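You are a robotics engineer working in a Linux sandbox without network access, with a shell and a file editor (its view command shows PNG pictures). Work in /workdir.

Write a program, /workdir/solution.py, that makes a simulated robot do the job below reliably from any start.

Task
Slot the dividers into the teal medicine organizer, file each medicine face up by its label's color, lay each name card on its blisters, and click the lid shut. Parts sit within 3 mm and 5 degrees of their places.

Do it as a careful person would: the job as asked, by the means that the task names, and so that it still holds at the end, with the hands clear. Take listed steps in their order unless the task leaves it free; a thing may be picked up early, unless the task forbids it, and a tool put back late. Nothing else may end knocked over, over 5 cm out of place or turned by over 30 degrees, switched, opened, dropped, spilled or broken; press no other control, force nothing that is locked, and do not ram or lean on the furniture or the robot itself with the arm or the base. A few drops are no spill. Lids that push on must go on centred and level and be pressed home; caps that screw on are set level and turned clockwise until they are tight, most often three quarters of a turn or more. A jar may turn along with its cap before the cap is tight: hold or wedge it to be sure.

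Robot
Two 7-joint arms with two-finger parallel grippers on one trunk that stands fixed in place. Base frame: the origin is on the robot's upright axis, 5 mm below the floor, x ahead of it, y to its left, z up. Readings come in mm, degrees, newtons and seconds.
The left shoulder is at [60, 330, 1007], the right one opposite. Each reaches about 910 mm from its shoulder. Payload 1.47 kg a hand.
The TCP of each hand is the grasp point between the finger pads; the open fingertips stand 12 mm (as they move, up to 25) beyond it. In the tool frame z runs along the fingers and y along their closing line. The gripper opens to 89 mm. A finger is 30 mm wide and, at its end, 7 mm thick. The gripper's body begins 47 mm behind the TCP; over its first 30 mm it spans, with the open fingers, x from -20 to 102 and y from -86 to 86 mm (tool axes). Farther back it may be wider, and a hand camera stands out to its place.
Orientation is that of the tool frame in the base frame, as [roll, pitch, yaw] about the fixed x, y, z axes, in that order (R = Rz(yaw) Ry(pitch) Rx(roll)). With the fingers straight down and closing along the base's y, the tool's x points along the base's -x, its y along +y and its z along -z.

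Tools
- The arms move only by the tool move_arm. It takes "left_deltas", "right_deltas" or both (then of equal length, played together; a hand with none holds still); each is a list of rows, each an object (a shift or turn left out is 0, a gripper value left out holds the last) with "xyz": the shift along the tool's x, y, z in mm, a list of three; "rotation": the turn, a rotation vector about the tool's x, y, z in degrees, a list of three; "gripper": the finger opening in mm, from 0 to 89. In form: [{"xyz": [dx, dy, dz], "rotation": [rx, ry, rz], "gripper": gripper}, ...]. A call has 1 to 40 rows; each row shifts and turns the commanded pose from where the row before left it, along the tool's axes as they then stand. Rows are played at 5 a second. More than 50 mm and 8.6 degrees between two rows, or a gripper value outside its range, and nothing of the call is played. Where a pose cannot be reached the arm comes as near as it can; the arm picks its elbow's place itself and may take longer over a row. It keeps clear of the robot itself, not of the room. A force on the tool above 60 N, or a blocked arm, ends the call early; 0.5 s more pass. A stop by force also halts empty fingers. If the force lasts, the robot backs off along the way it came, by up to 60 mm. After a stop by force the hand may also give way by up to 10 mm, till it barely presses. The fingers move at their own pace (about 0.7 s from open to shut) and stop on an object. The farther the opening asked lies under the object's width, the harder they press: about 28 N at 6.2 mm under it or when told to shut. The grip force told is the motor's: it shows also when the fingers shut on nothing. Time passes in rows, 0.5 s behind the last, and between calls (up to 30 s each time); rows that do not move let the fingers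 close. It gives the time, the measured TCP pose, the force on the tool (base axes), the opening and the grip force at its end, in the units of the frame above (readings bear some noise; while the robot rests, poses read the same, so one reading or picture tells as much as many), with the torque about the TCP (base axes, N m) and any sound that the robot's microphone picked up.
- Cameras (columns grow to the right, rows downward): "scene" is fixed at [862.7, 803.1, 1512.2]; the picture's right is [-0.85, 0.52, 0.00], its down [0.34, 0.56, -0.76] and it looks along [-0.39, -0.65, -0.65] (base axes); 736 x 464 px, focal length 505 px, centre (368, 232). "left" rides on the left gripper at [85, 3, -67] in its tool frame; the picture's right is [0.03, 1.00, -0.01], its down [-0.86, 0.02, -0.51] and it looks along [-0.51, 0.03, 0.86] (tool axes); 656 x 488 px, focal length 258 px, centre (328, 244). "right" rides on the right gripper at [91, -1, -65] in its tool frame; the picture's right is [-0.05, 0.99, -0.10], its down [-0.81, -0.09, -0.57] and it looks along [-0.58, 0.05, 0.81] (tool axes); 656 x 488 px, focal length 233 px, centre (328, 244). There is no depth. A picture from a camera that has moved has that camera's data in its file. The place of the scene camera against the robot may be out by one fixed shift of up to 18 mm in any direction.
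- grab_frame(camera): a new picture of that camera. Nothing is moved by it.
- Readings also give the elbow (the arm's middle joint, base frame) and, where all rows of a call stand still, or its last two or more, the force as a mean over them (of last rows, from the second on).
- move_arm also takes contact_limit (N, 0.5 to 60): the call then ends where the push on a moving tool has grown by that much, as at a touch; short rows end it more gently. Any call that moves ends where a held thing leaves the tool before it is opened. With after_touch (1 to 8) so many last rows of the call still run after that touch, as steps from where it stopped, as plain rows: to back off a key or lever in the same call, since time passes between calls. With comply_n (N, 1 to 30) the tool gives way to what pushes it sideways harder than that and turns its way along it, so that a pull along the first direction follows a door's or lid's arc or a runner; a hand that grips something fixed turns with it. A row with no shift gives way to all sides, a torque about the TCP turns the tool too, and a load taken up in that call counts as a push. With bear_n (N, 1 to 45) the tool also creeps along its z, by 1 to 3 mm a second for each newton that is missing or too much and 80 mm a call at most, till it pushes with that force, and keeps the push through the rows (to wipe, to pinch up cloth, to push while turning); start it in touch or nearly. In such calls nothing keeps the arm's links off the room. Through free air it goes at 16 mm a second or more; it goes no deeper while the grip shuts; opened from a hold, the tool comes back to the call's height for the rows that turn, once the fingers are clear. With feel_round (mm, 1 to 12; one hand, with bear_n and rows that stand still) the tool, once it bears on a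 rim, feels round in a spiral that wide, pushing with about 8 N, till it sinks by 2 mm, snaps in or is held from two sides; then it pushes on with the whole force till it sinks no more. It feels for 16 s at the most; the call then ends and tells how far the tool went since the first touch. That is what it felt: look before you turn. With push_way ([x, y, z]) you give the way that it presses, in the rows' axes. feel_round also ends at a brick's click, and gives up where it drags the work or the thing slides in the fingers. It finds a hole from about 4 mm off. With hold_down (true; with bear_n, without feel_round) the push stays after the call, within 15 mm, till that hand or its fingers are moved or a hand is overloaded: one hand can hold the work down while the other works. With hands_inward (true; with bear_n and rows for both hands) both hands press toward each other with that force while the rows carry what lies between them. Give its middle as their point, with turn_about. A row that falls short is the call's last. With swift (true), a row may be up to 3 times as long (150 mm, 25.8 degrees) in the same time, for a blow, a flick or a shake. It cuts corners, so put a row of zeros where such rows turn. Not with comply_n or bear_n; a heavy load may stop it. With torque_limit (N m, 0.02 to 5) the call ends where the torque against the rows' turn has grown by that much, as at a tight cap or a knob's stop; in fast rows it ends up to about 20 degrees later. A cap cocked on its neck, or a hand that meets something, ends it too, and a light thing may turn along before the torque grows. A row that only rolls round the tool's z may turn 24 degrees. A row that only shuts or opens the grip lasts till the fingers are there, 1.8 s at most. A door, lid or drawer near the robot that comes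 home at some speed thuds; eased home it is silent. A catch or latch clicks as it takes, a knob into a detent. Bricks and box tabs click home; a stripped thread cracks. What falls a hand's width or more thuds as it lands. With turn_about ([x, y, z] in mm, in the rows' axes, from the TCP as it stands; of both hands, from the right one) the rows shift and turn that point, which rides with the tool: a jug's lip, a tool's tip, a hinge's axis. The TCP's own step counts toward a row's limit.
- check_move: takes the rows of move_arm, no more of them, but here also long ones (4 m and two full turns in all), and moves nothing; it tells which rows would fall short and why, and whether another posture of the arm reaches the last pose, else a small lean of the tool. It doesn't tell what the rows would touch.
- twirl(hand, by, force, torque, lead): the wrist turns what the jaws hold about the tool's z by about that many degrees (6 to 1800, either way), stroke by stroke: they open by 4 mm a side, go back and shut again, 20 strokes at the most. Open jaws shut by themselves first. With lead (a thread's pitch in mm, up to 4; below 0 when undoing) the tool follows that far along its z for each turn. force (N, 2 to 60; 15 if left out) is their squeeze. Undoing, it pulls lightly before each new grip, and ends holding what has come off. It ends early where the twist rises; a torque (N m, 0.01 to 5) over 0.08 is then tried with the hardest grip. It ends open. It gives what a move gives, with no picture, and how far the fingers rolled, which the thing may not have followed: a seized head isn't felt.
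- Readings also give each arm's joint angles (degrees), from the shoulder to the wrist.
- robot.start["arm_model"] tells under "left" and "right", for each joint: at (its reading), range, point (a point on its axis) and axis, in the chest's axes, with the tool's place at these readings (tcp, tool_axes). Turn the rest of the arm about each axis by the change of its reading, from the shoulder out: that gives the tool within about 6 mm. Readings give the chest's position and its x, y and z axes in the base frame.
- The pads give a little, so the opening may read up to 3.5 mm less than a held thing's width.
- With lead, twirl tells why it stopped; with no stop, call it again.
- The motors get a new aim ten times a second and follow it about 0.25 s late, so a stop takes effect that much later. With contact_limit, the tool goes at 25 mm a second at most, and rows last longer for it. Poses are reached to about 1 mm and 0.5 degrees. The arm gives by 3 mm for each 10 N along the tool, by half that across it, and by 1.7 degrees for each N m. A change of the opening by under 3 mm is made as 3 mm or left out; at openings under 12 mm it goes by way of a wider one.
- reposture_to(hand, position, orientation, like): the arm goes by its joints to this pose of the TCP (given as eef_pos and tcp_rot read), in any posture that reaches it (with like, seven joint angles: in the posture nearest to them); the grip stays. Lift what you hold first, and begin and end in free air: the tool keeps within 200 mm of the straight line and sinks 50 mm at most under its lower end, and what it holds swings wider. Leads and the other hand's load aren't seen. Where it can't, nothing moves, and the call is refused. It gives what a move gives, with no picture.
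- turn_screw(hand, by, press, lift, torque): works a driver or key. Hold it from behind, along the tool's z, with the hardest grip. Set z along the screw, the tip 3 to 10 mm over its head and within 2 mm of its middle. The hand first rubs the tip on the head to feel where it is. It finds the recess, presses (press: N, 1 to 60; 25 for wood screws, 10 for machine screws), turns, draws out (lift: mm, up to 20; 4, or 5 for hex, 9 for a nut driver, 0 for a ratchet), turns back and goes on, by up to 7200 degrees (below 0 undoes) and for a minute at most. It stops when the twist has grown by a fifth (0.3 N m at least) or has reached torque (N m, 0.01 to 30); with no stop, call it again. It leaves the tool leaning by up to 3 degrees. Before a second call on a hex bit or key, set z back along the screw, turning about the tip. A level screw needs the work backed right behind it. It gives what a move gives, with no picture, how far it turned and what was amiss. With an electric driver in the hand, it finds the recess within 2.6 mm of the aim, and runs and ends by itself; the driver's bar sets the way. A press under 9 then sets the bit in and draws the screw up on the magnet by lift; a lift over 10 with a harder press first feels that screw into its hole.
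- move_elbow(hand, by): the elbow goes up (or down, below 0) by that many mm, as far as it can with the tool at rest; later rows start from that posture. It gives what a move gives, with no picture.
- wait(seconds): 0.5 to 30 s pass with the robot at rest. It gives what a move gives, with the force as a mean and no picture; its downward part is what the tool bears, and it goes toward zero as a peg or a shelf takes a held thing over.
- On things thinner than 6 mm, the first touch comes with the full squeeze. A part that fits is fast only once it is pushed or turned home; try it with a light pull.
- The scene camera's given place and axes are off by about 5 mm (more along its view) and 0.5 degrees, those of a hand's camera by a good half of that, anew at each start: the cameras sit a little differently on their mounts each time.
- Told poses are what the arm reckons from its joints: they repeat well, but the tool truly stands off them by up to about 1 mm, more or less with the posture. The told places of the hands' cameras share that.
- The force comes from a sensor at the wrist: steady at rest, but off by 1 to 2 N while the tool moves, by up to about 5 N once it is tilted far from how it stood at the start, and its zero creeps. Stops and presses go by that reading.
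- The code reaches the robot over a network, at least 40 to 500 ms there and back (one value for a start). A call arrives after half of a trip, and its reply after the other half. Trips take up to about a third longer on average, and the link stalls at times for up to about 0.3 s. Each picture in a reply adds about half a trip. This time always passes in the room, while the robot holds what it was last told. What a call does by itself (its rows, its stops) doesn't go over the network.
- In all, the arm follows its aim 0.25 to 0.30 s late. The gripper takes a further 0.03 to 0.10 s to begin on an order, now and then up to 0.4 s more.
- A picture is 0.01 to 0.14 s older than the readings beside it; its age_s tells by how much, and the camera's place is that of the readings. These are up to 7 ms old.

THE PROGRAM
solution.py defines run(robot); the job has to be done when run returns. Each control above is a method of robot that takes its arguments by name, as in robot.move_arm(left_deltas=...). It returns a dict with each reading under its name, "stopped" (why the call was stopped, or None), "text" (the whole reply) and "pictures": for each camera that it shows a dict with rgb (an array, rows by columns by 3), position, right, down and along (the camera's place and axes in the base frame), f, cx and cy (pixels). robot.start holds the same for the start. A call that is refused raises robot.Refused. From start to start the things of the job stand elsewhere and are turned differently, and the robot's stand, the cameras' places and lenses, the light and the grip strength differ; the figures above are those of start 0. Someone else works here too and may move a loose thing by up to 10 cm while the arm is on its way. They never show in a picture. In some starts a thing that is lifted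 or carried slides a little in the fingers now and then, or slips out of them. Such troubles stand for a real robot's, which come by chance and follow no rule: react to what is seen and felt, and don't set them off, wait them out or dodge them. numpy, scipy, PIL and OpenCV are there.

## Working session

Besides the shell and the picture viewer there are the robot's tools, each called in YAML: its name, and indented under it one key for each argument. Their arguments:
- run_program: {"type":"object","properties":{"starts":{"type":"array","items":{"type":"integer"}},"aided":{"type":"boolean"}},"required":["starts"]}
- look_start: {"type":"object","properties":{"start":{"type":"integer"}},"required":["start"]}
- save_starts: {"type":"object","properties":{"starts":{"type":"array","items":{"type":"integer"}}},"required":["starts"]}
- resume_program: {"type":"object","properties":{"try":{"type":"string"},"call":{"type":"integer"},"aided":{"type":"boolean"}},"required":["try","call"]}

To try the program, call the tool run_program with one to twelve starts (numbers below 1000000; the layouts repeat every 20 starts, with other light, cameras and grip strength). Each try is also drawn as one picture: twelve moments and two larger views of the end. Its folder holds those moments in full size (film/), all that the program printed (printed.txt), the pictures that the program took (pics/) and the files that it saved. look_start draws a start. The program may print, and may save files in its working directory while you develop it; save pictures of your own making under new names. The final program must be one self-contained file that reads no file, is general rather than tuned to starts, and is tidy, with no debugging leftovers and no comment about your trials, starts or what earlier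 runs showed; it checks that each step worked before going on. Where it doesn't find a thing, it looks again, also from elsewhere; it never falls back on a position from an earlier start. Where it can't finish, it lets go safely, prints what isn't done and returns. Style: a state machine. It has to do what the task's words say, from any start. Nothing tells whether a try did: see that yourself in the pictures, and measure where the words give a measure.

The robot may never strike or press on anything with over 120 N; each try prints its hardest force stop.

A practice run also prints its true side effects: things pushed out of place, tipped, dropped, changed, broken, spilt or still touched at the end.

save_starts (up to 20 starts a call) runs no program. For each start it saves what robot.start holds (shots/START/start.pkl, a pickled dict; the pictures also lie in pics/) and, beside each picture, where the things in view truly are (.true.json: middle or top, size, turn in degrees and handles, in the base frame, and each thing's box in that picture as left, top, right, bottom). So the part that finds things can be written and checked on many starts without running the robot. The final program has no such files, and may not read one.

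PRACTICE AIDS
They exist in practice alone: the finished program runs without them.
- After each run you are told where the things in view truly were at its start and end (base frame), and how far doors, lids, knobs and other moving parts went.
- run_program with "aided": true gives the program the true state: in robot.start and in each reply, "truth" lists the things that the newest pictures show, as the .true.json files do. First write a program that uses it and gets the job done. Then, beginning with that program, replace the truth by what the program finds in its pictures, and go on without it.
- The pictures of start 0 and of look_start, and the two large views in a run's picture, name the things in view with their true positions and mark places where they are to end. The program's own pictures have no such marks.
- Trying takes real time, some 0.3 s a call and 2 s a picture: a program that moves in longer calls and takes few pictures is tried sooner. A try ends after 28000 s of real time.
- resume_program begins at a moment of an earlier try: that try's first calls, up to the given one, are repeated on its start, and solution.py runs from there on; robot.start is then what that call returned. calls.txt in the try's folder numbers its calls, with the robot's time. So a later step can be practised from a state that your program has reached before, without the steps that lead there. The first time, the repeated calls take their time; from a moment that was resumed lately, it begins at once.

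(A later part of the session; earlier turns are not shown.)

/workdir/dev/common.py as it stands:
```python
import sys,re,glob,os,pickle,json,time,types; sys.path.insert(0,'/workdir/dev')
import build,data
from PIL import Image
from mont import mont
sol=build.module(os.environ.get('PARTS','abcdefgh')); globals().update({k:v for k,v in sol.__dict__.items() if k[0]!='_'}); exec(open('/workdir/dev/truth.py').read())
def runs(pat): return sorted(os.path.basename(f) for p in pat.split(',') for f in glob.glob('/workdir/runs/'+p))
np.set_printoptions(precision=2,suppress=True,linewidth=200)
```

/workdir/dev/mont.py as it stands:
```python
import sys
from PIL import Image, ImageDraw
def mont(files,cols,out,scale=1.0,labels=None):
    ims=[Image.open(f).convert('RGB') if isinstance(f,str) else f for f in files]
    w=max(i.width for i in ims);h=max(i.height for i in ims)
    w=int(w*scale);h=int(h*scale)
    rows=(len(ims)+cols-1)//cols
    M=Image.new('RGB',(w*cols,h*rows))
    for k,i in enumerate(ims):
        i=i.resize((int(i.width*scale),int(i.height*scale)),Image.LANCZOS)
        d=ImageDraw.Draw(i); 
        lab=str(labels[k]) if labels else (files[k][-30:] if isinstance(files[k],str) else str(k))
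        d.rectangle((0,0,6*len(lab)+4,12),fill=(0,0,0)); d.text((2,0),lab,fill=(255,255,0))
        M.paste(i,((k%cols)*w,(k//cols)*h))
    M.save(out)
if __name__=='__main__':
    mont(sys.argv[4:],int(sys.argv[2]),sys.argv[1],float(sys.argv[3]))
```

```bash
cd /workdir; cat dev/src/h_job.py
```

```text
# --------------------------------------------------------------------------
# The job, as a state machine
# --------------------------------------------------------------------------

class State(enum.Enum):
    """Each value names the method of Job that does the step and gives the next state."""
    LOCATE = "locate"
    SURVEY = "survey"
    SEARCH = "search"
    CHOOSE = "choose"
    DRAG = "drag"
    APPROACH = "approach"
    GRASP = "grasp"
    HAND_OVER = "hand_over"
    CARRY = "carry"
    PLACE = "place"
    CHECK = "check"
    SWING_LID = "swing_lid"
    LATCH = "latch"
    LET_GO = "let_go"
    RETIRE = "retire"
    END = "end"


# Rounds of looking: x, and y to the arm's side, in the organizer's frame; distance; twist.
TOURS = (((20, 0, 150, 45), (-40, 260, 180, 40), (20, 330, 180, 80),
          (80, 330, 180, 160), (130, 190, 180, 160), (-30, 60, 150, 120)),
         ((0, 30, 150, 80), (-40, 200, 180, 60), (130, 260, 180, 40),
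          (20, 330, 180, 120), (90, 190, 180, 160), (-20, 90, 150, 150)),
         ((-20, -20, 150, 110), (-90, 150, 190, 40), (0, 420, 220, 60),
          (120, 330, 200, 120), (-100, 330, 180, 140), (20, 70, 150, 50)))

# Where a divider is tried along its slot, by how often the slot has refused one.
NUDGES = 0, 0, 2.5, -2.5, 0, 4.5, -4.5


class Job:
    MAX_TRIES = 12      # for one errand
    MAX_LID_TRIES = 10
    MAX_SETBACKS = 25

    def __init__(self, robot):
        self.robot = robot
        self.arms = [Arm(robot, "left"), Arm(robot, "right")]
        self.eyes = {arm: Eye(robot, arm) for arm in self.arms}
        self.tours = {arm: itertools.cycle(TOURS) for arm in self.arms}
        self.scene = Scene()
        self.arm = self.arms[0]     # the one at work
        self.errand = self.thing = self.plan = None
        self.held = None            # the grip that holds the thing
        self.latched = False
        self.setbacks = self.lid_tries = self.pursuits = 0

    def run(self):
        state = State.LOCATE
        while state is not State.END:
            try:
                state = getattr(self, state.value)()
            except (Setback, self.robot.Refused) as setback:
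                print(f"{state.value}: {setback}")
                self.setbacks += 1
                given_up = self.setbacks > self.MAX_SETBACKS + 2
                state = (State.END if state is State.RETIRE
                         else State.RETIRE if given_up else State.LET_GO)
        undone = [str(e) for e in self.scene.errands if not e.done] + ["lid"] * (not self.latched)
        if not self.scene.errands:
            print("Nothing is done: the organizer and its labels were not made out.")
        elif undone:
            print("Not done: " + ", ".join(undone))
        else:
            print("The organizer is filled and shut.")

    # ---- moving

    def heed(self, stopped):
        if stopped and SLIPPED in stopped:
            self.held = None
            raise Setback(f"the {self.errand} slipped out of the fingers")
        return stopped

    def move(self, path, opening=None, **options):
        """A move that nothing should stop."""
        if stopped := self.heed(self.arm.follow(path, opening, **options)):
            raise Setback(stopped)

    def feel(self, path, limit, step=5.0):
        """A slow move; tells whether a touch ended it."""
        return bool(self.heed(self.arm.feel(path, limit, step)))

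    def route(self, target, opening=None):
        arm = self.arm
        movers = [*gripper_blocks(arm.opening)]
        if opening is not None:
            movers += [*gripper_blocks(opening)]
        if self.held and self.held.arm is arm:
            movers.append(inv(self.held.hold) @ self.thing.kind.block)
        hands = [a.pose @ gripper_blocks(a.opening) for a in self.arms if a is not arm]
        obstacles = np.concatenate([self.scene.obstacles(but=self.held and self.thing), *hands])
        return plan_route(arm, target, np.array(movers), self.scene, obstacles)

    def travel(self, target, opening=None):
        """Takes the working hand through free air to the target."""
        self.move(self.route(target, opening), opening, rest=1)
        if apart(self.arm.pose, target) > 10:
            raise Setback(f"the {self.arm.name} hand fell short")

    def park(self, arm):
        """Takes a hand out of the way, and there straightens an arm that has wound itself up."""
        self.arm, height = arm, self.scene.counter + 260
        target = arm.pose_at(np.array([*arm.shoulder[:2] + (240, 210 * arm.side), height,
                                       np.clip(arm.stance[3], 60, 300), 0, 0]))
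        if apart(arm.pose, target) > 30:
            self.move(self.route(target), rest=1)
        if arm.winding > 20 and arm.pose[2, 3] > height - 35:
            arm.unwind(target)

    def use(self, arm):
        """Sets an arm to work, with the other one parked."""
        for other in sorted(self.arms, key=lambda other: other is not self.arm):
            if other is not arm or (arm.winding > 55 and not self.held):
                self.park(other)
        self.arm = arm

    def withdraw(self):
        if self.arm.pose[2, 3] < self.scene.counter + 230:
            self.arm.feel([backed_off(self.arm.pose, 3), backed_off(self.arm.pose)], 12)

    # ---- looking

    def look(self):
        view = self.eyes[self.arm].look()
        if self.held:
            load = view.tool @ inv(self.held.hold) @ swollen(self.thing.kind.block, 2)
            return view.behind([load])
        return view

    def track_organizer(self, *views):
        """Takes the organizer's pose from some views, if they show it plainly."""
        fit = fit_organizer(views, self.scene)
        plain = fit.share > 0.5 and fit.count > 80
        if plain:
            self.scene.box = fit.pose
        return plain

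    def aside(self, tool, *seen):
        """A clear pose near a tool's pose, and far from those seen from, for one more picture."""
        obstacles, gripper = self.scene.obstacles(), gripper_blocks(60)
        offsets = [(x, y, 25) for x in (-45, 0) for y in (-50, 50)] + [(0, 0, 50)]
        poses = [shift(*moved(turn("z", heading(tool)), offset)) @ tool for offset in offsets]
        return min(poses, key=lambda pose: (
            self.arm.strain(pose) + crowding(clearance(pose @ gripper, obstacles), 15)
            - min(apart(pose, other) for other in (tool, *seen)) / 5
            + apart(pose, self.arm.pose) / 100))

    def examine(self, poses, opening=None):
        """Measures the thing from the poses in turn till it is plain; tells whether it was."""
        scene, thing, views = self.scene, self.thing, []
        for pose in poses:
            if pose is not self.arm.pose:
                self.travel(pose, opening)
            views.append(self.look())
            if len(views) < 2:
                continue
            if scene.contains(thing.pose):
                self.track_organizer(*(view.behind([thing.block]) for view in views))
            screened = [view.behind(scene.obstacles(but=thing, lid=False)) for view in views]
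            if fit := (measure_fallen if thing.fallen else measure)(screened, thing, scene):
                thing.pose = fit.pose
                return True
        return False

    def vantage(self, arm, point, distance, twist):
        """A pose whose fingers point at the point, leaning no more than the reach asks for."""
        obstacles, gripper = self.scene.obstacles(), gripper_blocks(89)
        axis = turn("z", arm.azimuth(point) - 90)[:2, 0]
        for lean, extra in itertools.product(range(0, 50, 5), (0, 40, 80)):
            pose = backed_off(arm.pose_at(np.array([*point, twist, *axis * lean])), distance + extra)
            if arm.strain(pose) < 4 and clearance(pose @ gripper, obstacles) > 15:
                return pose
        return None

    def tour(self, arm):
        """Pictures of the organizer and of the counter on an arm's side of it."""
        self.use(arm)
        views = []
        for x, y, distance, twist in next(self.tours[arm]):
            pose = self.vantage(arm, moved(self.scene.box, (x, y * arm.side, 0)), distance, twist)
            if pose is not None:
                self.travel(pose, 89)
                views.append(self.look())
                if len(views) == 1:
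                    self.track_organizer(views[0])
        if not views:
            raise Setback(f"the {arm.name} hand cannot get over the work")
        return views

    def take_stock(self, views, fallen=False):
        """Notes the lid's angle and the things that are still to be filed; tells if all are seen."""
        scene = self.scene
        scene.lid = lid_angle(views, scene.box)
        views = [view.behind(scene.box @ ORGANIZER) for view in views]
        scene.things = scene.loose(HOLDER)
        wanted = collections.Counter((e.kind, e.colour) for e in scene.errands if not e.done)
        for (kind, colour), count in wanted.items():
            errands = [e for e in scene.errands if (e.kind, e.colour) == (kind, colour)]
            loose = [thing for thing in find_things(views, kind, colour, scene)
                     if all(scene.offset(thing.pose, e)[0] > 10 for e in errands if e.done)]
            loose = sorted(loose, key=scene.doubts)[:count]
            if fallen and (len(loose) < count or any(e.tries for e in errands)):
                loose = sorted(with_fallen(views, kind, colour, loose, scene), key=scene.doubts)[:count]
            scene.things += loose
            wanted[kind, colour] -= len(loose)
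        if holder := find_holder(views, scene):
            scene.things = [thing for thing in scene.things if thing.kind is not HOLDER] + [holder]
        return not wanted.total()

    def accept(self, thing, errand):
        """Ticks an errand off if its thing was set down by hand and sits in its place."""
        distance, angle = self.scene.offset(thing.pose, errand)
        allowance = 1 + 0.15 * max(0, errand.placings - 1)
        if (errand.set_down and errand.wants(thing)
                and distance < 2.2 * allowance and angle < 4.2 * allowance):
            errand.done = True
            self.scene.things.remove(thing)
            if distance > 3 or angle > 5:
                print(f"The {errand} stays {distance:.1f} mm and {angle:.0f} degrees off its place.")
        return errand.done

    # ---- gripping

    def reach_in(self, grip, tool):
        """Brings the open fingers round the thing; beside a flat one they go down to the ground."""
        arm = grip.arm
        touched = (self.feel([backed_off(tool, STANDOFF - 15), backed_off(tool, 8)], 4)
                   or self.feel([backed_off(tool, -9 * grip.flat)], 3, 2 if grip.flat else 4))
        if touched and (inv(tool) @ arm.pose)[2, 3] < -3:
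            self.scene.shunned.append(tool)
            raise Setback(f"the hand met something on its way to the {self.errand}")
        if grip.flat:
            growth = fingertip(grip.width + 3) - fingertip(arm.opening)
            self.move([backed_off(arm.pose, growth)], grip.width + 3, rest=1)
            self.feel([backed_off(arm.pose, -4)], 3, step=1)

    def shut_on(self, grip):
        """Shuts the fingers on the thing, on a delicate one by small steps."""
        arm, kind, width = grip.arm, self.thing.kind, grip.width
        if kind.gentle:
            for opening in np.arange(width - 0.55, width - 2.5, -0.2):
                arm.grip(opening + 4, opening)
                if arm.squeeze >= kind.gentle:
                    break
        else:
            arm.grip(max(0, width - (4 if grip.flat else 2)))
        if not arm.pinches(width):
            arm.grip(grip.opening)
            self.scene.shunned.append(arm.pose)
            raise Setback(f"the fingers missed the {self.errand}")

    def take(self, grip, pose):
        """Takes the thing, which is at that pose, with a grip."""
        tool = pose @ grip.hold
        self.reach_in(grip, tool)
        self.shut_on(grip)
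        error = (inv(tool) @ grip.arm.pose)[:3, 3]
        self.held = replace(grip, hold=grip.hold @ shift(error[0], 0, error[2] * (not grip.flat)))
        self.errand.set_down, self.pursuits = False, 0

    def open_hand(self):
        self.arm.grip(release_opening(self.held.width))
        self.held = None

    def put_back(self):
        """Sets the thing down where it was taken; should that fail, next time under the hand."""
        grip, thing = self.held, self.thing
        tool = thing.pose @ grip.hold
        thing.pose = raised(grip.arm.pose, tool[2, 3] - grip.arm.pose[2, 3]) @ inv(grip.hold)
        self.use(grip.arm)
        if norm((tool - grip.arm.pose)[:2, 3]) > 5:
            self.travel(backed_off(tool))
        self.feel([tool], 4)
        self.open_hand()

    def seated_tool(self):
        """The tool's pose with the thing in its seat."""
        nudge = NUDGES[self.errand.refusals % len(NUDGES)] * (self.thing.kind is DIVIDER)
        return self.scene.box @ shift(nudge) @ self.plan.seat @ self.held.hold

    def follow_organizer(self):
        self.pursuits += 1
        if self.pursuits > 3:
            raise Setback("the organizer does not stay put")
        return State.CARRY

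    # ---- states: finding the things

    def locate(self):
        """Finds the organizer roughly, moving the hands only at their height."""
        views = [eye.first for eye in self.eyes.values()]
        stations = itertools.product(((330, -150), (380, 60), (260, -250)), self.arms)
        while (fit := max(map(find_organizer, views), key=lambda fit: fit.count)).pose is None:
            (ahead, outward), self.arm = next(stations, ((0, 0), self.arm))
            if not ahead:
                return State.END
            stance, arm = self.arm.stance, self.arm
            station = np.array([*arm.shoulder[:2] + (ahead, outward * arm.side), *stance[2:]])
            arm.follow([arm.pose_at(s) for s in np.linspace(stance, station, 8)[1:]], rest=1)
            views = [self.look()]
            arm.follow([arm.pose_at(s) for s in np.linspace(station, stance, 8)[1:]])
        self.scene.box = fit.pose
        return State.SURVEY

    def survey(self):
        """Tunes both cameras, reads the labels and finds the things."""
        scene, views = self.scene, []
        for arm, eye in self.eyes.items():
            own = self.tour(arm)
            if not eye.find_mount(own):
                raise Setback(f"the {arm.name} camera does not make out its fingers")
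            box = find_organizer(own[0]).pose
            if box is None:
                raise Setback(f"the {arm.name} camera does not make out the organizer")
            eye.balance(own[0], box)
            scene.box, scene.labels = box, read_labels(own[0], box) or scene.labels
            self.track_organizer(own[0])
            views += own
        if not scene.labels:
            raise Setback("the labels cannot be read")
        scene.errands = list_errands(scene.labels)
        return State.CHOOSE if self.take_stock(views) else State.SEARCH

    def search(self):
        """Looks round, from ever more places, till all things are seen that are still loose."""
        views = []
        for _ in TOURS:
            for arm in sorted(self.arms, key=lambda arm: arm is not self.arm):
                views += self.tour(arm)
            if self.take_stock(views, fallen=True):
                break
        return State.CHOOSE

    def choose(self):
        """Picks the next errand of the stage in hand; what lies astray in the organizer is first."""
        scene = self.scene
        for errand in scene.errands:
            any(errand.done or self.accept(thing, errand) for thing in list(scene.things))
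        pending = [e for e in scene.errands if not e.done]
        waiting = [e for e in pending if e.stage == pending[0].stage and e.tries < self.MAX_TRIES]
        if not waiting:
            return State.RETIRE if pending else State.SWING_LID
        pairs = [(errand, thing) for errand in waiting[:1 if waiting[0].kind is DIVIDER else None]
                 for thing in scene.things if errand.wants(thing)]
        pairs = [pair for pair in pairs if scene.contains(pair[1].pose)] or pairs
        options = [(plan, errand, thing) for errand, thing in pairs
                   if (plan := plan_errand(self.arms, thing, errand, scene))]
        if options:
            self.plan, self.errand, self.thing = min(options, key=lambda option: (
                not scene.astray(option[2]),
                option[0].cost + 20 * (option[0].grips[0].arm is not self.arm)))
            self.errand.tries += 1
            awkward = self.thing.fallen and self.thing.kind.thin and self.plan.cost > 115
            return State.DRAG if awkward and self.errand.tries % 3 else State.APPROACH
        waiting[0].tries += 3
        for self.errand, self.thing in pairs:
            if self.thing.fallen or not self.thing.kind.thin:
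                return State.DRAG
        print(f"choose: no {waiting[0]} is seen where a hand can take it")
        return State.SEARCH

    # ---- states: filing one thing

    def drag(self):
        """Slides a thing with the fingertips to where they can get round it."""
        arm, (start, end) = plan_drag(self.arms, self.thing, self.scene)
        self.use(arm)
        self.travel(raised(start), 0)
        if self.feel([raised(start, 40), raised(start, 8)], 3) or self.feel([raised(start, -8)], 3, 1.5):
            self.move([raised(end, arm.pose[2, 3] - end[2, 3])], step=3, bear_n=3)
        self.move([raised(arm.pose)], step=15)
        return State.SEARCH

    def approach(self):
        """Measures the thing from beside its standoff and from there."""
        grip, thing, expected = self.plan.grips[0], self.thing, self.thing.pose
        self.use(grip.arm)
        standoff = backed_off(expected @ grip.hold)
        beside = self.aside(standoff)
        if not self.examine([beside, standoff, self.aside(standoff, beside)], grip.opening):
            print(f"approach: the {self.errand} is not where it was")
            self.scene.refuted.append(expected)
            return State.SEARCH
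        if (self.accept(thing, self.errand)
                or apart(thing.pose, expected) > 7 or askew(thing.pose, expected) > 10):
            return State.CHOOSE
        if apart(self.arm.pose, standoff) > 10:
            self.travel(standoff)
        return State.GRASP

    def grasp(self):
        self.take(self.plan.grips[0], self.thing.pose)
        lifted = raised if self.scene.contains(self.thing.pose) else backed_off
        self.move([lifted(self.arm.pose, distance) for distance in (5, 15, STANDOFF)], step=25)
        if not self.thing.kind.gentle and not self.arm.pinches(self.held.width):
            self.heed(SLIPPED)
        return State.HAND_OVER if self.plan.meetings else State.CARRY

    def hand_over(self):
        """Passes the thing to the other hand, which takes it from another side."""
        giver, taker, thing, plan = self.held, self.plan.grips[1], self.thing, self.plan
        self.travel(plan.meetings[0] @ giver.hold)
        pose, self.arm = giver.arm.pose @ inv(giver.hold), taker.arm
        self.travel(backed_off(pose @ taker.hold), taker.opening)
        self.take(taker, pose)
        thing.pose = thing.pose @ giver.hold @ inv(taker.hold)      # should it have to be put back
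        plan.grips, plan.meetings, self.arm = plan.grips[1:], plan.meetings[1:], giver.arm
        self.arm.grip(giver.opening)
        self.move([backed_off(self.arm.pose)], step=12)
        self.use(taker.arm)
        return State.HAND_OVER if plan.meetings else State.CARRY

    def carry(self):
        """Brings the thing over its seat, and sees from there where the organizer now stands."""
        self.travel(raised(self.seated_tool()))
        if not self.track_organizer(self.look()):
            self.travel(raised(self.seated_tool(), 2 * STANDOFF))
            if not self.track_organizer(self.look()):
                raise Setback("the organizer is not where it was")
        if apart(raised(self.seated_tool()), self.arm.pose) < 7:
            return State.PLACE
        return self.follow_organizer()

    def place(self):
        """Lowers the thing, and lets go if it is down and the organizer has stayed put."""
        arm, scene, tool = self.arm, self.scene, self.seated_tool()
        self.move([raised(tool, 50)], step=10)
        self.feel([raised(tool, 45), tool], 7 if self.thing.kind is DIVIDER else 4)
        fit = refine([self.look()], organizer_model(scene), scene.box)
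        short = arm.pose[2, 3] - tool[2, 3]
        shifted = fit.share < 0.3 or apart(fit.pose, scene.box) > 5
        if shifted or short > 10:
            self.move([raised(arm.pose, STANDOFF - short)], step=10)
            if shifted:
                return self.follow_organizer()
            self.errand.refusals += 1
            raise Setback(f"the {self.errand} does not go down to its seat")
        self.open_hand()
        self.errand.set_down = True
        self.errand.placings += 1
        self.move([raised(arm.pose, height) for height in (4, 12, 26, STANDOFF)], rest=1)
        return State.CHECK

    def check(self):
        """Measures how the thing sits; one that is off its place is taken up again."""
        thing, above = self.thing, self.arm.pose
        thing.pose = self.scene.box @ level(*self.errand.seat[:3, 3], heading(self.plan.seat))
        beside = self.aside(above)
        if not self.examine([above, beside, self.aside(above, beside)]):
            print(f"check: the {self.errand} is not seen in its place")
            return State.SEARCH
        if not self.accept(thing, self.errand):
            print(f"check: the {self.errand} is off its place")
        return State.CHOOSE

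    # ---- states: the lid, and the end

    def swing_lid(self):
        """Takes the lid's edge loosely between the fingers and leads it down."""
        scene = self.scene
        self.lid_tries += 1
        arm, poses = plan_swing(self.arms, scene)
        self.use(arm)
        self.travel(poses[0], 80)
        self.track_organizer(self.look())
        arm, poses = plan_swing([arm], scene)
        self.travel(poses[0])
        for opening, path in ((80, poses[1:3]), (24, poses[3:4]), (24, poses[4:])):
            if arm.feel(path, 6, opening=opening):
                raise Setback("the lid does not swing freely")
        self.move([backed_off(arm.pose, 45)], step=6)
        scene.lid = 3
        return State.LATCH

    def over_lid(self, x, height):
        """The pose with the shut fingertips so high over the middle line of the shut lid."""
        arm, point = self.arm, self.scene.box @ shift(x, 0, LID_TOP + fingertip(0) + height)
        return min((point @ turn("z", yaw) @ DOWN for yaw in (-90, 90)),
                   key=lambda pose: abs(arm.posture(pose)[1] - arm.stance[3]))

    def feel_lid(self):
        """How far the lid stands above its shut height; None if it is not over the organizer."""
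        arm, clicks = self.arm, self.arm.clicks
        self.travel(self.over_lid(-55, 25))
        if not self.feel([self.over_lid(-55, -9)], 3, step=2):
            return None
        if arm.clicks and not clicks:       # a light catch has taken under the mere touch
            return self.feel_lid()
        return arm.pose[2, 3] - self.over_lid(-55, 0)[2, 3]

    def press_lid(self, gape):
        """Presses over the catch, a little harder each time, till it clicks."""
        arm = self.arm
        self.move([self.over_lid(x, gape + 4) for x in (-55, -69)], step=10)
        idle, clicks = arm.support, arm.clicks
        for _ in range(20):
            if arm.push(2.5) or arm.clicks > clicks or arm.support - idle > 52:
                break
        arm.push(-0.6 * max(arm.support - idle, 5))
        self.move([self.over_lid(-69, 20)], step=10)

    def latch(self):
        """Feels that the lid is down, presses it home, and feels that it stays there."""
        scene, arm = self.scene, self.arm
        self.lid_tries += 1
        self.use(arm)
        self.travel(self.over_lid(-60, 80), 0)
        scene.lid = 3
        self.track_organizer(self.look())
        gape = ajar = self.feel_lid()
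        if ajar is not None and (3.2 if arm.clicks else -5) < ajar < 12:
            self.press_lid(ajar)
            gape = self.feel_lid()
        self.move([self.over_lid(-55, 30), self.over_lid(-60, 80)], rest=1)
        if gape is None:
            scene.lid = 100
            print("latch: the lid is not down")
            return State.SEARCH if self.lid_tries < self.MAX_LID_TRIES else State.RETIRE
        pressed = scene.box
        self.track_organizer(self.look())
        if gape > max(3.2, ajar - 4.5) or apart(pressed, scene.box) > 15:
            raise Setback("the lid has not clicked shut")
        self.latched = True
        return State.RETIRE

    def let_go(self):
        """After a setback: puts a held thing back and draws the hand away."""
        if self.held:
            if self.arm is not self.held.arm:
                self.withdraw()
            self.put_back()
        self.withdraw()
        if self.setbacks > self.MAX_SETBACKS or self.lid_tries >= self.MAX_LID_TRIES:
            return State.RETIRE
        if self.lid_tries:
            return State.LATCH
        return State.SEARCH if self.scene.errands else State.SURVEY

    def retire(self):
        for arm in sorted(self.arms, key=lambda arm: arm is not self.arm):
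            self.park(arm)
        return State.END


def run(robot):
    Job(robot).run()
```

```bash
cd /workdir; cat dev/src/d_planner.py
```

```text
# --------------------------------------------------------------------------
# Planning
# --------------------------------------------------------------------------

STANDOFF = 62.0     # how far before a thing or a seat the hand stops to look
GIVE = 2.0          # by which the loose organizer yields to the sloping backs of the fingers

# With their costs: squarely like the label, tipped a little away from the lid, or crosswise.
SEATINGS = (0, np.eye(4)), (8, shift(z=1) @ turn("x", 4)), (45, turn("z", 90))


@dataclass(eq=False)
class Grip:
    """How one hand holds a thing."""
    cost: float
    arm: Arm
    hold: np.ndarray    # the tool's pose in the thing's frame
    width: float        # of the thing between the fingers
    opening: float      # of the fingers on their way to it
    flat: bool = False  # by the edges of something that lies flat


@dataclass
class Plan:
    """How a thing gets to its seat: in one hand, or changing hands at meeting poses."""
    cost: float
    grips: tuple
    seat: np.ndarray
    meetings: tuple = ()


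def cheapest(options):
    """The cheapest of some grips or plans; None if none is possible."""
    return min((option for option in options if option and option.cost < np.inf),
               key=lambda option: option.cost, default=None)


def backed_off(tool, distance=STANDOFF):
    return tool @ shift(z=-distance)


def raised(tool, distance=STANDOFF):
    return shift(z=distance) @ tool


def release_opening(width):
    return max(14.0, width + 3.0)


def holds(kind, offsets=(0, -9, 9)):
    """Ways to hold a kind, leaning about the closing line, with their costs; cheapest first."""
    options = []
    for (rank, bite), lean, offset in itertools.product(
            enumerate(kind.bites), range(-40, 41, 5), (0,) if kind.round else offsets):
        pivot = min(bite - 1, 10)
        corner = 0 if bite > 1 else 15 * np.sign(lean)
        hold = (shift(offset, 0, kind.size[2] / 2 - bite + pivot) @ turn("y", lean) @ DOWN
                @ shift(corner, 0, pivot - fingertip(kind.size[1])))
        options.append((5 * rank + abs(lean) / 5 + (lean / 15) ** 2 + (abs(offset) + abs(corner)) / 2,
                        hold))
    return sorted(options, key=lambda option: option[0])


def aspects(kind):
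    """A kind as other kinds, in other frames: one for each side and way to grip it from there."""
    for order, side in itertools.product(itertools.permutations(range(3)), (1, -1)):
        frame = np.eye(4)[:, [*order, 3]]
        frame[:3, 2] *= side
        frame[:3, 0] = np.cross(frame[:3, 1], frame[:3, 2])
        length, width, height = np.take(kind.size, order)
        if width < 75:
            yield replace(kind, size=(length, width, height), round=False,
                          bites=(15, 9) if height > 5 else (1,)), frame


def crowding(gap, ample):
    """The cost of passing something with so small a gap."""
    return np.inf if gap < 0.2 else 30 * max(0, 1 - gap / ample) ** 2


def room(way, opening, obstacles, inside):
    """The gap that the hand has at some poses, inside the organizer or out of it."""
    hand = way[:, None] @ gripper_blocks(opening)
    gap = clearance(hand, obstacles)
    if inside and gap > -GIVE:
        gap = min(gap + GIVE, clearance(hand[:, PADS], obstacles) - 1)
    return gap


def exposure(tool, scene):
    """The cost of a low camera beyond the work, where things are not measured."""
    camera = moved(inv(scene.box) @ tool, (110, 0, -60))
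    beyond = camera[0] - max(HALF_DEPTH, moved(inv(scene.box), tool[:3, 3])[0] + 20)
    return max(0, beyond) / 20 * np.clip((150 - camera[2]) / 60, 0, 2)


def rate_pick(arm, thing, hold, width, scene, obstacles, bound=np.inf):
    """The grip that takes a thing with a hold, unless it costs more than the bound."""
    tool, best = thing.pose @ hold, None
    way = np.array([backed_off(tool, distance) for distance in np.linspace(0, STANDOFF, 4)])
    cost = (max(arm.strain(way[0]), arm.strain(way[-1])) + exposure(tool, scene)
            + sum(60 for other in scene.shunned if apart(tool, other) < 12 and askew(tool, other) < 18))
    inside = scene.contains(thing.pose)
    margins = {10: 0, 6: 1} if thing.fallen else {18: 0, 12: 1, 7: 2}
    for margin, extra in (margins | ({3.5: 15} if inside else {})).items():
        if cost + extra < bound and tilt(tool @ DOWN) < 52:
            gap = room(way, width + margin, obstacles, inside)
            if cost + extra + crowding(gap, 7) < bound:
                bound = cost + extra + crowding(gap, 7)
                best = Grip(bound, arm, hold, width, width + margin)
    return best


def rate_places(arm, errand, hold, scene, obstacles):
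    """The seat turned each way round in which a hold can set the thing down, with the cost."""
    opening = release_opening(errand.kind.size[1])
    seatings = SEATINGS[:1] if errand.kind is DIVIDER or errand.kind.round else SEATINGS
    for (cost, seating), angle in itertools.product(seatings, errand.kind.spins):
        seat = errand.seat @ seating @ turn("z", angle)
        way = np.array([raised(scene.box @ seat @ hold, d) for d in np.linspace(0, STANDOFF, 4)])
        cost += max(arm.strain(way[0]), arm.strain(way[-1]))
        if cost < np.inf:
            cost += crowding(room(way, opening, obstacles, True), 7)
        if cost < np.inf:
            yield cost, seat


def plan_transfer(arms, thing, errand, scene):
    """The best way for one hand to take a thing to its seat, or None."""
    kind, obstacles = thing.kind, scene.obstacles(but=thing)
    best = Plan(np.inf, (), errand.seat)
    for (cost, hold), arm in itertools.product(holds(kind), arms):
        cost += norm(thing.pose[:3, 3] - arm.shoulder) / 100
        places = list(rate_places(arm, errand, hold, scene, obstacles)) if cost < best.cost else []
        bound = max((best.cost - cost - place_cost for place_cost, _ in places), default=0)
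        for angle in kind.spins if bound > 0 else ():
            grip = rate_pick(arm, thing, turn("z", angle) @ hold, kind.size[1], scene, obstacles, bound)
            for place_cost, seat in places if grip else ():
                seat = seat @ turn("z", -angle)
                swing = abs(heading(inv(thing.pose) @ scene.box @ seat)) / (15 if kind is CARD else 120)
                best = cheapest([best, Plan(cost + grip.cost + place_cost + swing, (grip,), seat)]) or best
    return cheapest([best])


def find_meeting(giver, taker, scene, obstacles):
    """A pose of the thing in free air at which each hand leans to its own side, or None."""
    left, right = (-grip.hold[:3, 2] for grip in sorted((giver, taker), key=lambda g: -g.arm.side))
    across = unit(left - right)
    up = unit(left + right + 0.001 * np.cross(across, giver.hold[:3, 0]))
    axes = np.eye(4)
    axes[:3, :3] = np.cross(across, up), across, up
    best = 30, None
    for y, yaw, pitch in itertools.product((-170, 0, 170), (0, -25, 25), (0, -25, 25)):
        pose = level(*moved(scene.box, (-35, y, 150)), yaw) @ turn("y", pitch) @ axes
        cost = (abs(yaw) + abs(pitch)) / 10 + abs(pose[1, 3]) / 40
        for grip, distance in itertools.product((giver, taker), (0, STANDOFF)):
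            tool = backed_off(pose @ grip.hold, distance)
            cost += grip.arm.strain(tool)
            if cost < best[0]:
                cost += crowding(clearance(tool @ gripper_blocks(grip.opening), obstacles), 20)
        if cost < best[0]:
            best = cost, pose
    return best[1]


def first_grips(arms, thing, scene, obstacles):
    """Every way to take a thing as it lies, cheapest first."""
    grips = []
    for arm, (aspect, frame) in itertools.product(arms, aspects(thing.kind)):
        end = max(aspect.size[0] / 2 - 11, 9)
        options = holds(aspect, (0, -end, end)) if (thing.pose @ frame)[2, 2] > 0.35 else ()
        for (cost, hold), angle in itertools.product(options, (0, 180)):
            grip = rate_pick(arm, thing, frame @ turn("z", angle) @ hold, aspect.size[1], scene, obstacles)
            if grip:
                flat = aspect.size[2] < 5
                grips.append(replace(grip, cost=grip.cost + cost * (1 + 2 * flat) + 15 * flat, flat=flat))
    return sorted(grips, key=lambda grip: grip.cost)


def middle_grips(arm, kind):
    """Ways to hold a thing squarely from any side while the other hand changes its grip."""
    return [Grip(cost, arm, frame @ turn("z", angle) @ hold, aspect.size[1], aspect.size[1] + 16)
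            for aspect, frame in aspects(kind) if aspect.size[2] > 5
            for cost, hold in holds(aspect)[:1] for angle in (0, 180)]


def last_grips(arms, errand, scene, obstacles):
    """Ways to hold a thing for setting it down, each with its seat, cheapest first."""
    kind, options = errand.kind, []
    for arm, (cost, hold) in itertools.product(arms, holds(kind)):
        places = rate_places(arm, errand, hold, scene, obstacles)
        place_cost, seat = min(places, key=lambda place: place[0], default=(np.inf, None))
        for angle in range(0, 360, 90 if kind.round else 180) if place_cost < np.inf else ():
            grip = Grip(cost + place_cost, arm, turn("z", angle) @ hold, kind.size[1], kind.size[1] + 16)
            options.append((grip, seat @ turn("z", -angle)))
    return sorted(options, key=lambda option: option[0].cost)


def plan_handover(arms, thing, errand, scene):
    """A way to take a thing as it lies and pass it from hand to hand, once or twice; or None."""
    @functools.cache
    def meeting(*grips):
        hands = [np.concatenate([backed_off(grip.hold, distance) @ gripper_blocks(grip.opening)
                                 for distance in (0, 25)]) for grip in grips]
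        return find_meeting(*grips, scene, obstacles) if clearance(*hands, enough=3) > 2 else None

    obstacles = scene.obstacles(but=thing)
    firsts, lasts = first_grips(arms, thing, scene, obstacles), last_grips(arms, errand, scene, obstacles)
    middles = [grip for arm in arms for grip in middle_grips(arm, thing.kind)]
    chains = [((first, last), seat) for first in firsts[:120] for last, seat in lasts[:80]]
    chains += [((first, middle, last), seat)
               for first in firsts[:30] for middle in middles for last, seat in lasts[:20]]
    plans = [Plan(sum(30 + grip.cost for grip in grips) - 30, grips, seat) for grips, seat in chains
             if all(giver.arm is not taker.arm for giver, taker in itertools.pairwise(grips))]
    for plan in sorted(plans, key=lambda plan: plan.cost):
        if all(meeting(*pair) is not None for pair in itertools.pairwise(plan.grips)):
            return replace(plan, meetings=tuple(meeting(*pair) for pair in itertools.pairwise(plan.grips)))
    return None


def plan_errand(arms, thing, errand, scene):
    plan = plan_transfer(arms, thing, errand, scene)
    if plan and plan.cost < 80:
        return plan
    return cheapest([plan, plan_handover(arms, thing, errand, scene)])


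def plan_drag(arms, thing, scene):
    """An arm and two poses for sliding a thing with the fingertips to where there is room."""
    obstacles, (x, y, z) = scene.obstacles(but=thing), thing.pose[:3, 3]
    aspect, frame = max(aspects(thing.kind), key=lambda a: (thing.pose @ a[1])[2, 2] / a[0].size[2])
    length, width, height = aspect.size
    start = level(x, y, scene.counter + max(8, height - 5), heading(thing.pose @ frame))
    plate = np.diag([length / 2 - 5 * thing.kind.round, width / 2 - 5 * thing.kind.round, 1, 1])
    pinches = [turn("z", angle) @ backed_off(DOWN, fingertip(opening)) @ gripper_blocks(opening)[:8]
               for angle, opening in ((90, length + 7), (0, width + 7))]
    steps, turns = range(-32, 33, 8), (0, -25, 25) if thing.kind.thin else (0,)
    slides = [*itertools.product(steps, steps, (0,), turns),
              *((*(inv(start) @ scene.box @ shift(*cell))[:2, 3], 0, 0) for cell in scene.labels.values())]
    ends = []
    for slide in slides:
        way = np.array([start @ level(*np.multiply(slide, part)) for part in (0.5, 1)])
        if (norm(slide[:2]) < 50 and way[1, 0, 3] >= min(x, scene.box[0, 3] - 60)
                and clearance(way @ plate, obstacles) > -1):
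            gap = max(clearance(way[1] @ pinch, obstacles, enough=8) for pinch in pinches)
            ends.append((abs(norm(slide) - 15) / 5 - 3 * gap, way[1]))
    top = max(z + height / 2, scene.counter + 4) + fingertip(0)
    best = np.inf, None, None
    for (cost, end), arm, yaw in itertools.product(sorted(ends, key=lambda end: end[0])[:12],
                                                   arms, range(0, 360, 30)):
        tools = np.array([level(*pose[:2, 3], top, heading(pose) + yaw) @ DOWN for pose in (start, end)])
        cost += (max(map(arm.strain, [*tools, raised(tools[0])])) + apart(arm.pose, start) / 200
                 + crowding(clearance(tools[:, None] @ gripper_blocks(0), obstacles), 6))
        if cost < best[0]:
            best = cost, arm, tools
    if best[1] is None:
        raise Setback(f"the {thing.kind.name} cannot be got at")
    return best[1:]


def plan_route(arm, target, movers, scene, obstacles):
    """Poses that take the hand to the target, round the lid and the last joint's dead zone."""
    ends = arm.stance, arm.stance_of(target)
    wanted = min(8, *(clearance(pose @ movers, obstacles) - 1 for pose in (arm.pose, target)))

    def detours(stance):
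        outward = np.sign(moved(inv(scene.box), stance[:3])[1])
        for x, y, z in ((0, 0, 0), (0, 0, 30), (-60, 0, 0), (0, 60, 0), (-70, 60, 30),
                        (-130, 20, 0), (-30, 0, 120), (-200, 40, 20), (-60, 110, 60)):
            yield np.array([*scene.box[:3, :3] @ (x, outward * y, z), 0, 0, 0])

    best = -np.inf, None
    for leave, arrive in sorted(itertools.product(*map(detours, ends)),
                                key=lambda pair: norm(pair[0]) + norm(pair[1])):
        corners = ends[0], ends[0] + leave, ends[1] + arrive, ends[1]
        path = []
        for a, b in zip(corners, corners[1:]):
            yaw = arm.azimuth(b) - arm.azimuth(a) + arm.side * (b[3] - a[3])
            count = int(np.ceil(max(norm(b[:3] - a[:3]) / 44, norm((yaw, *(b - a)[4:])) / 7.2)))
            path += [arm.pose_at(stance) for stance in np.linspace(a, b, count + 1)[1:]]
        path = path or [target]
        if all(160 < arm.posture(pose)[0] < arm.REACH + 2 for pose in path):
            gap = clearance(np.array(path)[:, None] @ movers, obstacles)
            if gap >= wanted:
                return path
            best = max(best, (gap, path), key=lambda option: option[0])
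    if best[0] < 1:
        raise Setback(f"the {arm.name} hand finds no clear way")
    return best[1]


def plan_swing(arms, scene):
    """An arm and its poses for taking the lid's edge between the fingers and leading it down.

    The poses are: over the edge, astride it, with the lid nearly upright, the same with
    the fingers narrowed to a loose cage, and from there along the lid's arc.
    """
    def pose(angle, opening, across, side, lean, slack=3.0):
        edge = moved(lid_frame(angle), (LID_LENGTH, across, 0))
        return (scene.box @ shift(*edge) @ turn("y", -lean) @ turn("z", -90 * side) @ DOWN
                @ shift(0, side * (slack - opening / 2), 17 - fingertip(opening)))

    best = np.inf, None, None
    upright = min(scene.lid, 104)
    for arm, across, side, lean in itertools.product(arms, (-85, -45, 45, 85), (-1, 1), range(0, 30, 5)):
        astride = pose(scene.lid, 80, across, side, lean, slack=13)
        poses = [backed_off(astride, 36), astride, pose(upright, 80, across, side, lean),
                 pose(upright, 24, across, side, lean)]
        poses += [pose(angle, 24, across, side, np.interp(angle, (15, 85), (35, lean)),
                       np.interp(angle, (60, 100), (18, 3)))
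                  for angle in np.linspace(upright, 14, 16)[1:]]
        cost = max(map(arm.strain, poses)) + lean + abs(across) / 40 \
            + abs(arm.posture(astride)[1] - arm.stance[3]) / 90 + apart(arm.pose, astride) / 200
        if cost < best[0]:
            best = cost, arm, poses
    if best[1] is None:
        raise Setback("the lid's edge is out of reach")
    return best[1:]
```

```bash
cd /workdir/dev; cat t_fallen.py; echo ------; cat tum.py; echo ------; cat vd.py; ls; ls ../tries 2>/dev/null | tr '\n' ' ' | cut -c1-3000
```

```text
import os; os.environ['PARTS']='abcdefg'; os.environ['OMP_NUM_THREADS']='1'
import sys; sys.path.insert(0,'/workdir/dev')
from vd import *
from multiprocessing import Pool
def tours(run):
    st,recs=data.load(run); G=[list(g) for k,g in itertools.groupby(recs,lambda r:r['state']=='search') if k]; n=6 if run<'010' else 12
    return st,[g[:n] for g in G if len(g)>=n and g[0]['truth']]
def case(run,i):
    st,G=tours(run); R=G[i]; E=eyes_of(run,st); B=R[-1]['box']; sc=scene_of(R[-1],B); U=[]
    for t in sum((true_things(r['truth']) for r in R),[]):
        if all(apart(t.pose,u.pose)>4 for u in U): U.append(t)
    V=[view_of(E[r['cam']],r).behind([*B@sc.contents(),*(u.pose@swollen(DIVIDER.block,1) for u in U if u.kind is DIVIDER and u.tilt<10)]) for r in R]
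    return V,sc,U
def one(a):
    V,sc,U=case(*a); F=[u for u in U if u.kind is DIVIDER and u.tilt>=10]; t0=time.time()
    p='/workdir/tmp/g_%s_%d.pkl'%a
    if 'keep' in sys.argv: G=pickle.load(open(p,'rb'))
    else: G=fallen_guesses(V,DIVIDER,'blank',sc); pickle.dump(G,open(p,'wb'))
    t1=time.time(); m=body_model(DIVIDER,'blank'); res=[]
    for k,g in enumerate(G):
        N=nearest(V,g,5); f=refine(N,m,g,rise=30,lean=30,reaches=(8,6,4,2.5)); fr,size=broadside(DIVIDER)
        b=coloured(N,'blank',moved(f.pose@fr,section(size,3))).mean() if N else 0; res.append((b*b*f.share,k,f,b))
    res.sort(key=lambda r:-r[0]); K=[]
    for r in res:
        if all(apart(r[2].pose,q[2].pose)>15 for q in K): K.append(r)
    s='%s %d %.0fs n=%d '%(a[0][9:],a[1],t1-t0,len(F)); ims=[]
    for v,k,f,b in K[:len(F)+1]:
        u=min(F,key=lambda u:apart(u.pose,f.pose),default=None); s+='| #%d %.2f sh%.2f b%.2f '%(k,v,f.share,b)+('d%.0f t%.0f/%d '%(apart(u.pose,f.pose),tilt(f.pose),u.tilt) if u else '')
        w=nearest(V,f.pose,3)[-1]; ims.append((crop(draw(w,m,f.pose,reach=2.5),w,f.pose[:3,3],210,210,2),'%s %.2f'%(a[0][9:],v)))
    return s,ims
CASES=[('009_start114',1),('009_start118',1),('011_start201',0),('011_start201',1),('011_start202',1),('011_start202',2),('011_start204',0),('011_start206',0),('011_start206',1),('011_start209',0),('011_start213',0)]
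if __name__=='__main__':
    cv2.setNumThreads(1); R=Pool(2).map(one,CASES,1); print('\n'.join(r[0] for r in R)); I=sum((r[1] for r in R),[])
    mont([i[0] for i in I],7,'/workdir/tmp/m.png',1,[i[1] for i in I])
------
import os; os.environ['OMP_NUM_THREADS']='1'
from vd import *
from multiprocessing import Pool
cv2.setNumThreads(1)
def cases(run):
    """(views, scene, things dropped since the last tour, all things) for each tour"""
    recs,get=all_views(run); first={}; seen=set()
    for r in recs:
        for t in true_things(r['truth'] or []): first.setdefault((t.kind,t.colour),t)
    for g in groups(recs,('search','swing_lid'))[:3]:
        g=g[:12]; U=[]
        for t in sum((true_things(r['truth'] or []) for r in g[::-1]),[]):
            if all(apart(t.pose,u.pose)>4 if t.kind is DIVIDER else (t.kind,t.colour)!=(u.kind,u.colour) for u in U): U.append(t)
        sc=Scene(box=g[-1]['box'],lid=122,labels=LABELS,errands=list_errands(LABELS),things=[t for t in U if t.kind is HOLDER])
        for e in sc.errands[:4]: e.done=True
        new=[t for t in U if t.kind not in(DIVIDER,HOLDER) and (t.kind,t.colour) not in seen and apart(t.pose,first[t.kind,t.colour].pose)>6]; seen|={(t.kind,t.colour) for t in new}
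        yield [get(r) for r in g],sc,new,U
def name(t): return t.colour[:2]+t.kind.name[:4]
if __name__=='__main__':
    ims=[];lab=[]
    for run in runs('029_*'):
        o=[]
        for V,sc,new,U in cases(run):
            for t in new:
                o.append('%s %s t%d'%(name(t),' '.join('%d'%x for x in moved(inv(sc.box),t.pose[:3,3]).round()),t.tilt))
                if t.tilt>3 or sc.contains(t.pose) or t.kind is CARD:
                    for v in nearest(V,t.pose,1): ims.append(crop(draw(v,None,None,1),v,t.pose[:3,3],150,150,1)); lab.append('%s %s t%d'%(run[9:],name(t),t.tilt))
        print(run[9:],' | '.join(o))
    mont(ims,10,'/workdir/tmp/m.png',1,lab)
------
from common import *
from data import load
from mont import mont
class FakeEye:
    def __init__(s,st,name):
        s.arm=Arm(types.SimpleNamespace(start=st),name); s.told_mount=inv(s.arm.pose)@camera_pose(st['pictures'][name]); s.mount=s.told_mount.copy(); s.gains=np.ones(3)
def view_of(eye,r):
    eye.arm.opening=r['opening']; return View(eye,r.pic)
def draw(view,model,pose,S=2,im=None,col=(255,0,0),reach=None):
    if im is None: im=cv2.resize(view.rgb.astype(np.uint8),None,fx=S,fy=S,interpolation=cv2.INTER_CUBIC)
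    def dot(p,c): cv2.circle(im,tuple(np.round(((p+.5)*S-.5)*16).astype(int).tolist()),14,c,-1,cv2.LINE_AA,4)
    for patch,o in (model.outlines(view,pose) if model else []):
        for p in view.project(moved(pose,o[0])): dot(p,col)
    if reach:
        e=find_edges(view,model,pose,reach)
        for p,w in zip(e.pixels,e.weights):
            if w>.3: dot(p,(0,255,0))
    return im
def crop(im,view,point,w,h,S):
    u,v=((view.project(point)+.5)*S).astype(int); return Image.fromarray(im).crop((u-w//2,v-h//2,u+w//2,v+h//2))
KINDS={k.name:k for k in (DIVIDER,CARTON,TUB,POT,BUNDLE,CARD)}
LABELS={c:(ROWS[r],COLUMNS[k]) for c,(r,k) in TRUE_CELLS.items()}
def scene_of(r,B):
    return Scene(box=B,lid=r['lid'],labels=LABELS,errands=[Errand(KINDS[k],c,seat,0,done) for k,c,seat,done in r['errands']])
def held_screen(r):
    return [r['tool']@inv(r['hold'])@swollen(KINDS[r['errands'][r['errand']][0]].block,2)] if r['holding'] else []
def eyes_of(run,st):
    MO=pickle.load(open('/workdir/tmp/mounts2.pkl','rb')); E={}
    for name in('left','right'): e=E[name]=FakeEye(st,name); e.mount,e.gains,_=MO[run,name]
    return E
def target(r):
    k,c=r['errands'][r['errand']][:2]; k=KINDS[k]; T=[t for t in true_things(r['truth']) if t.kind is k and t.colour==c]
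    ref=r['thing'] if r['state']=='approach' else r['tool'] if r['holding'] else r['box']@r['errands'][r['errand']][2]
    return min(T,key=lambda t:apart(t.pose,ref)) if T else None
def own_eyes(run,st,recs):
    E={}
    for name in('left','right'):
        e=E[name]=Eye(types.SimpleNamespace(start=st),Arm(types.SimpleNamespace(start=st),name))
        V=[view_of(e,r) for r in recs if r['state']=='survey' and r['cam']==name][:3]
        e.find_mount(V); e.balance(V[0],find_organizer(V[0]).pose)
    return E
def topdown(view,pose,half=60,S=3):
    g=np.arange(-half,half,1/S); P=np.stack(np.broadcast_arrays(-g[:,None],-g[None,:],0),-1)
    return Image.fromarray(np.clip(sample(view.rgb,view.project(moved(pose,P)))*view.eye.gains,0,255).astype(np.uint8))
KINDS['divider holder']=HOLDER
def views_at(run,ns):
    """views and the scene of the pictures numbered ns"""
    st,recs=load(run); R={r['n']:r for r in recs}; V=[]
    for n in ns:
        r=R[n]; e=FakeEye(st,r['cam']); e.mount,e.gains=r['eyes'][r['cam']]; V.append(view_of(e,r))
    sc=Scene(box=r['box'],lid=r['lid'],labels=LABELS,errands=list_errands(LABELS),things=[Thing(KINDS[k],c,p) for k,c,p in r['things']])
    for e,q in zip(sc.errands,r['errands']): e.done=q[3]
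    return V,sc,r
def raw_views(run,names,opening):
    """views of a run without a log"""
    from data import Rec
    d='/workdir/runs/%s/pics/'%run; E={}; st=pickle.load(open('/workdir/shots/%s/start.pkl'%run.split('start')[1],'rb'))
    for name in('left','right'):
        e=E[name]=Eye(types.SimpleNamespace(start=st),Arm(types.SimpleNamespace(start=st),name))
        V=[View(e,Rec(file=f).pic) for f in sorted(glob.glob(d+'*_%s.png'%name))[1:7]]
        e.find_mount(V); box=find_organizer(V[0]).pose; e.balance(V[0],box); sc=Scene(box=box,labels=LABELS,errands=list_errands(LABELS)); sc.box=fit_organizer(V[:1],sc).pose
        e.arm.opening=opening
    return [View(E[f[f.rindex('_')+1:-4]],Rec(file=f).pic) for n in names for f in glob.glob(d+'%03d_*.png'%n)],sc
def all_views(run):
    """every picture of a run as (rec, view, scene)"""
    st,recs=load(run); E=None if recs and 'eyes' in recs[0] else own_eyes(run,st,recs)
    def get(r):
        if E: e=E[r['cam']]
        else: e=FakeEye(st,r['cam']); e.mount,e.gains=recs[-1]['eyes'][r['cam']]
        return view_of(e,r)
    return recs,get
def scene_at(r,views):
    sc=Scene(box=r['box'],lid=r['lid'],labels=LABELS,errands=list_errands(LABELS),things=[Thing(KINDS[k],c,p) for k,c,p in r.get('things',[])])
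    B=true_box(r['truth'] or []); sc.box=sc.box if B is None else B
    for e,q in zip(sc.errands,r['errands']): e.done=q[3]
    return sc
def groups(recs,states):
    return [g for k,g in ((k,list(g)) for k,g in itertools.groupby(recs,lambda r:r['state'])) if k in states]
F
L
aided.py
build.py
cal_all.py
cal_box.py
cal_box2.py
cal_box3.py
cal_fingers.py
cal_mount.py
common.py
data.py
e1.py
e2.py
e3.py
e4.py
ed.py
endchk.py
g1.py
g2.py
g3.py
g4.py
g5.py
hist.py
inject.py
lg.py
lint.py
logged.py
mk_eyes.py
mont.py
moves.py
p1.py
p2.py
p3.py
p4.py
p5.py
p6.py
p7.py
p8.py
pinches.py
post.py
pp.py
resume.py
slides.py
src
summ.py
t_b1.py
t_b2.py
t_b3.py
t_box.py
t_carry.py
t_check.py
t_dec.py
t_div.py
t_div2.py
t_div3.py
t_drops.py
t_fallen.py
t_fallen2.py
t_fill.py
t_hand.py
t_hover.py
t_lost.py
t_meas.py
t_plan.py
t_post.py
t_rel.py
t_ribs.py
t_show.py
t_slide.py
t_stats.py
t_survey.py
t_tour.py
t_tum.py
t_tumble.py
track.py
truth.py
tum.py
vd.py
vlib.py
x_div.py
x_drops.py
x_pinch.py
x_pinch2.py
x_pinch3.py
x_press.py
xlib.py
```

```bash
cd /workdir/dev; time python3 t_plan.py 2>&1 | tail -8
```

```text
12 2.4s carr [ 4. -0.  0.] b27 l c62 l20 g1.9
13 2.3s carr [4. 0. 0.] b28 l c26 l0 g18.7
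14 2.1s carr [  0.  -6. 180.] b28 l c32 l0 g7.9
15 2.9s carr [ 4. -0.  0.] b28 l c25 l0 g9.6
16 2.6s carr [   0.    6. -180.] b28 l c26 l0 g18.7
17 2.3s carr [  0.  -6. 180.] b28 l c26 l0 g16.6
18 2.3s carr [   0.    6. -180.] b28 l c27 l0 g18.7
19 2.7s carr [4. 0. 0.] b28 l c25 l0 g18.7 | namg r c33 l25 g4.7
real	0m26.128s
user	0m49.075s
sys	0m0.156s
```

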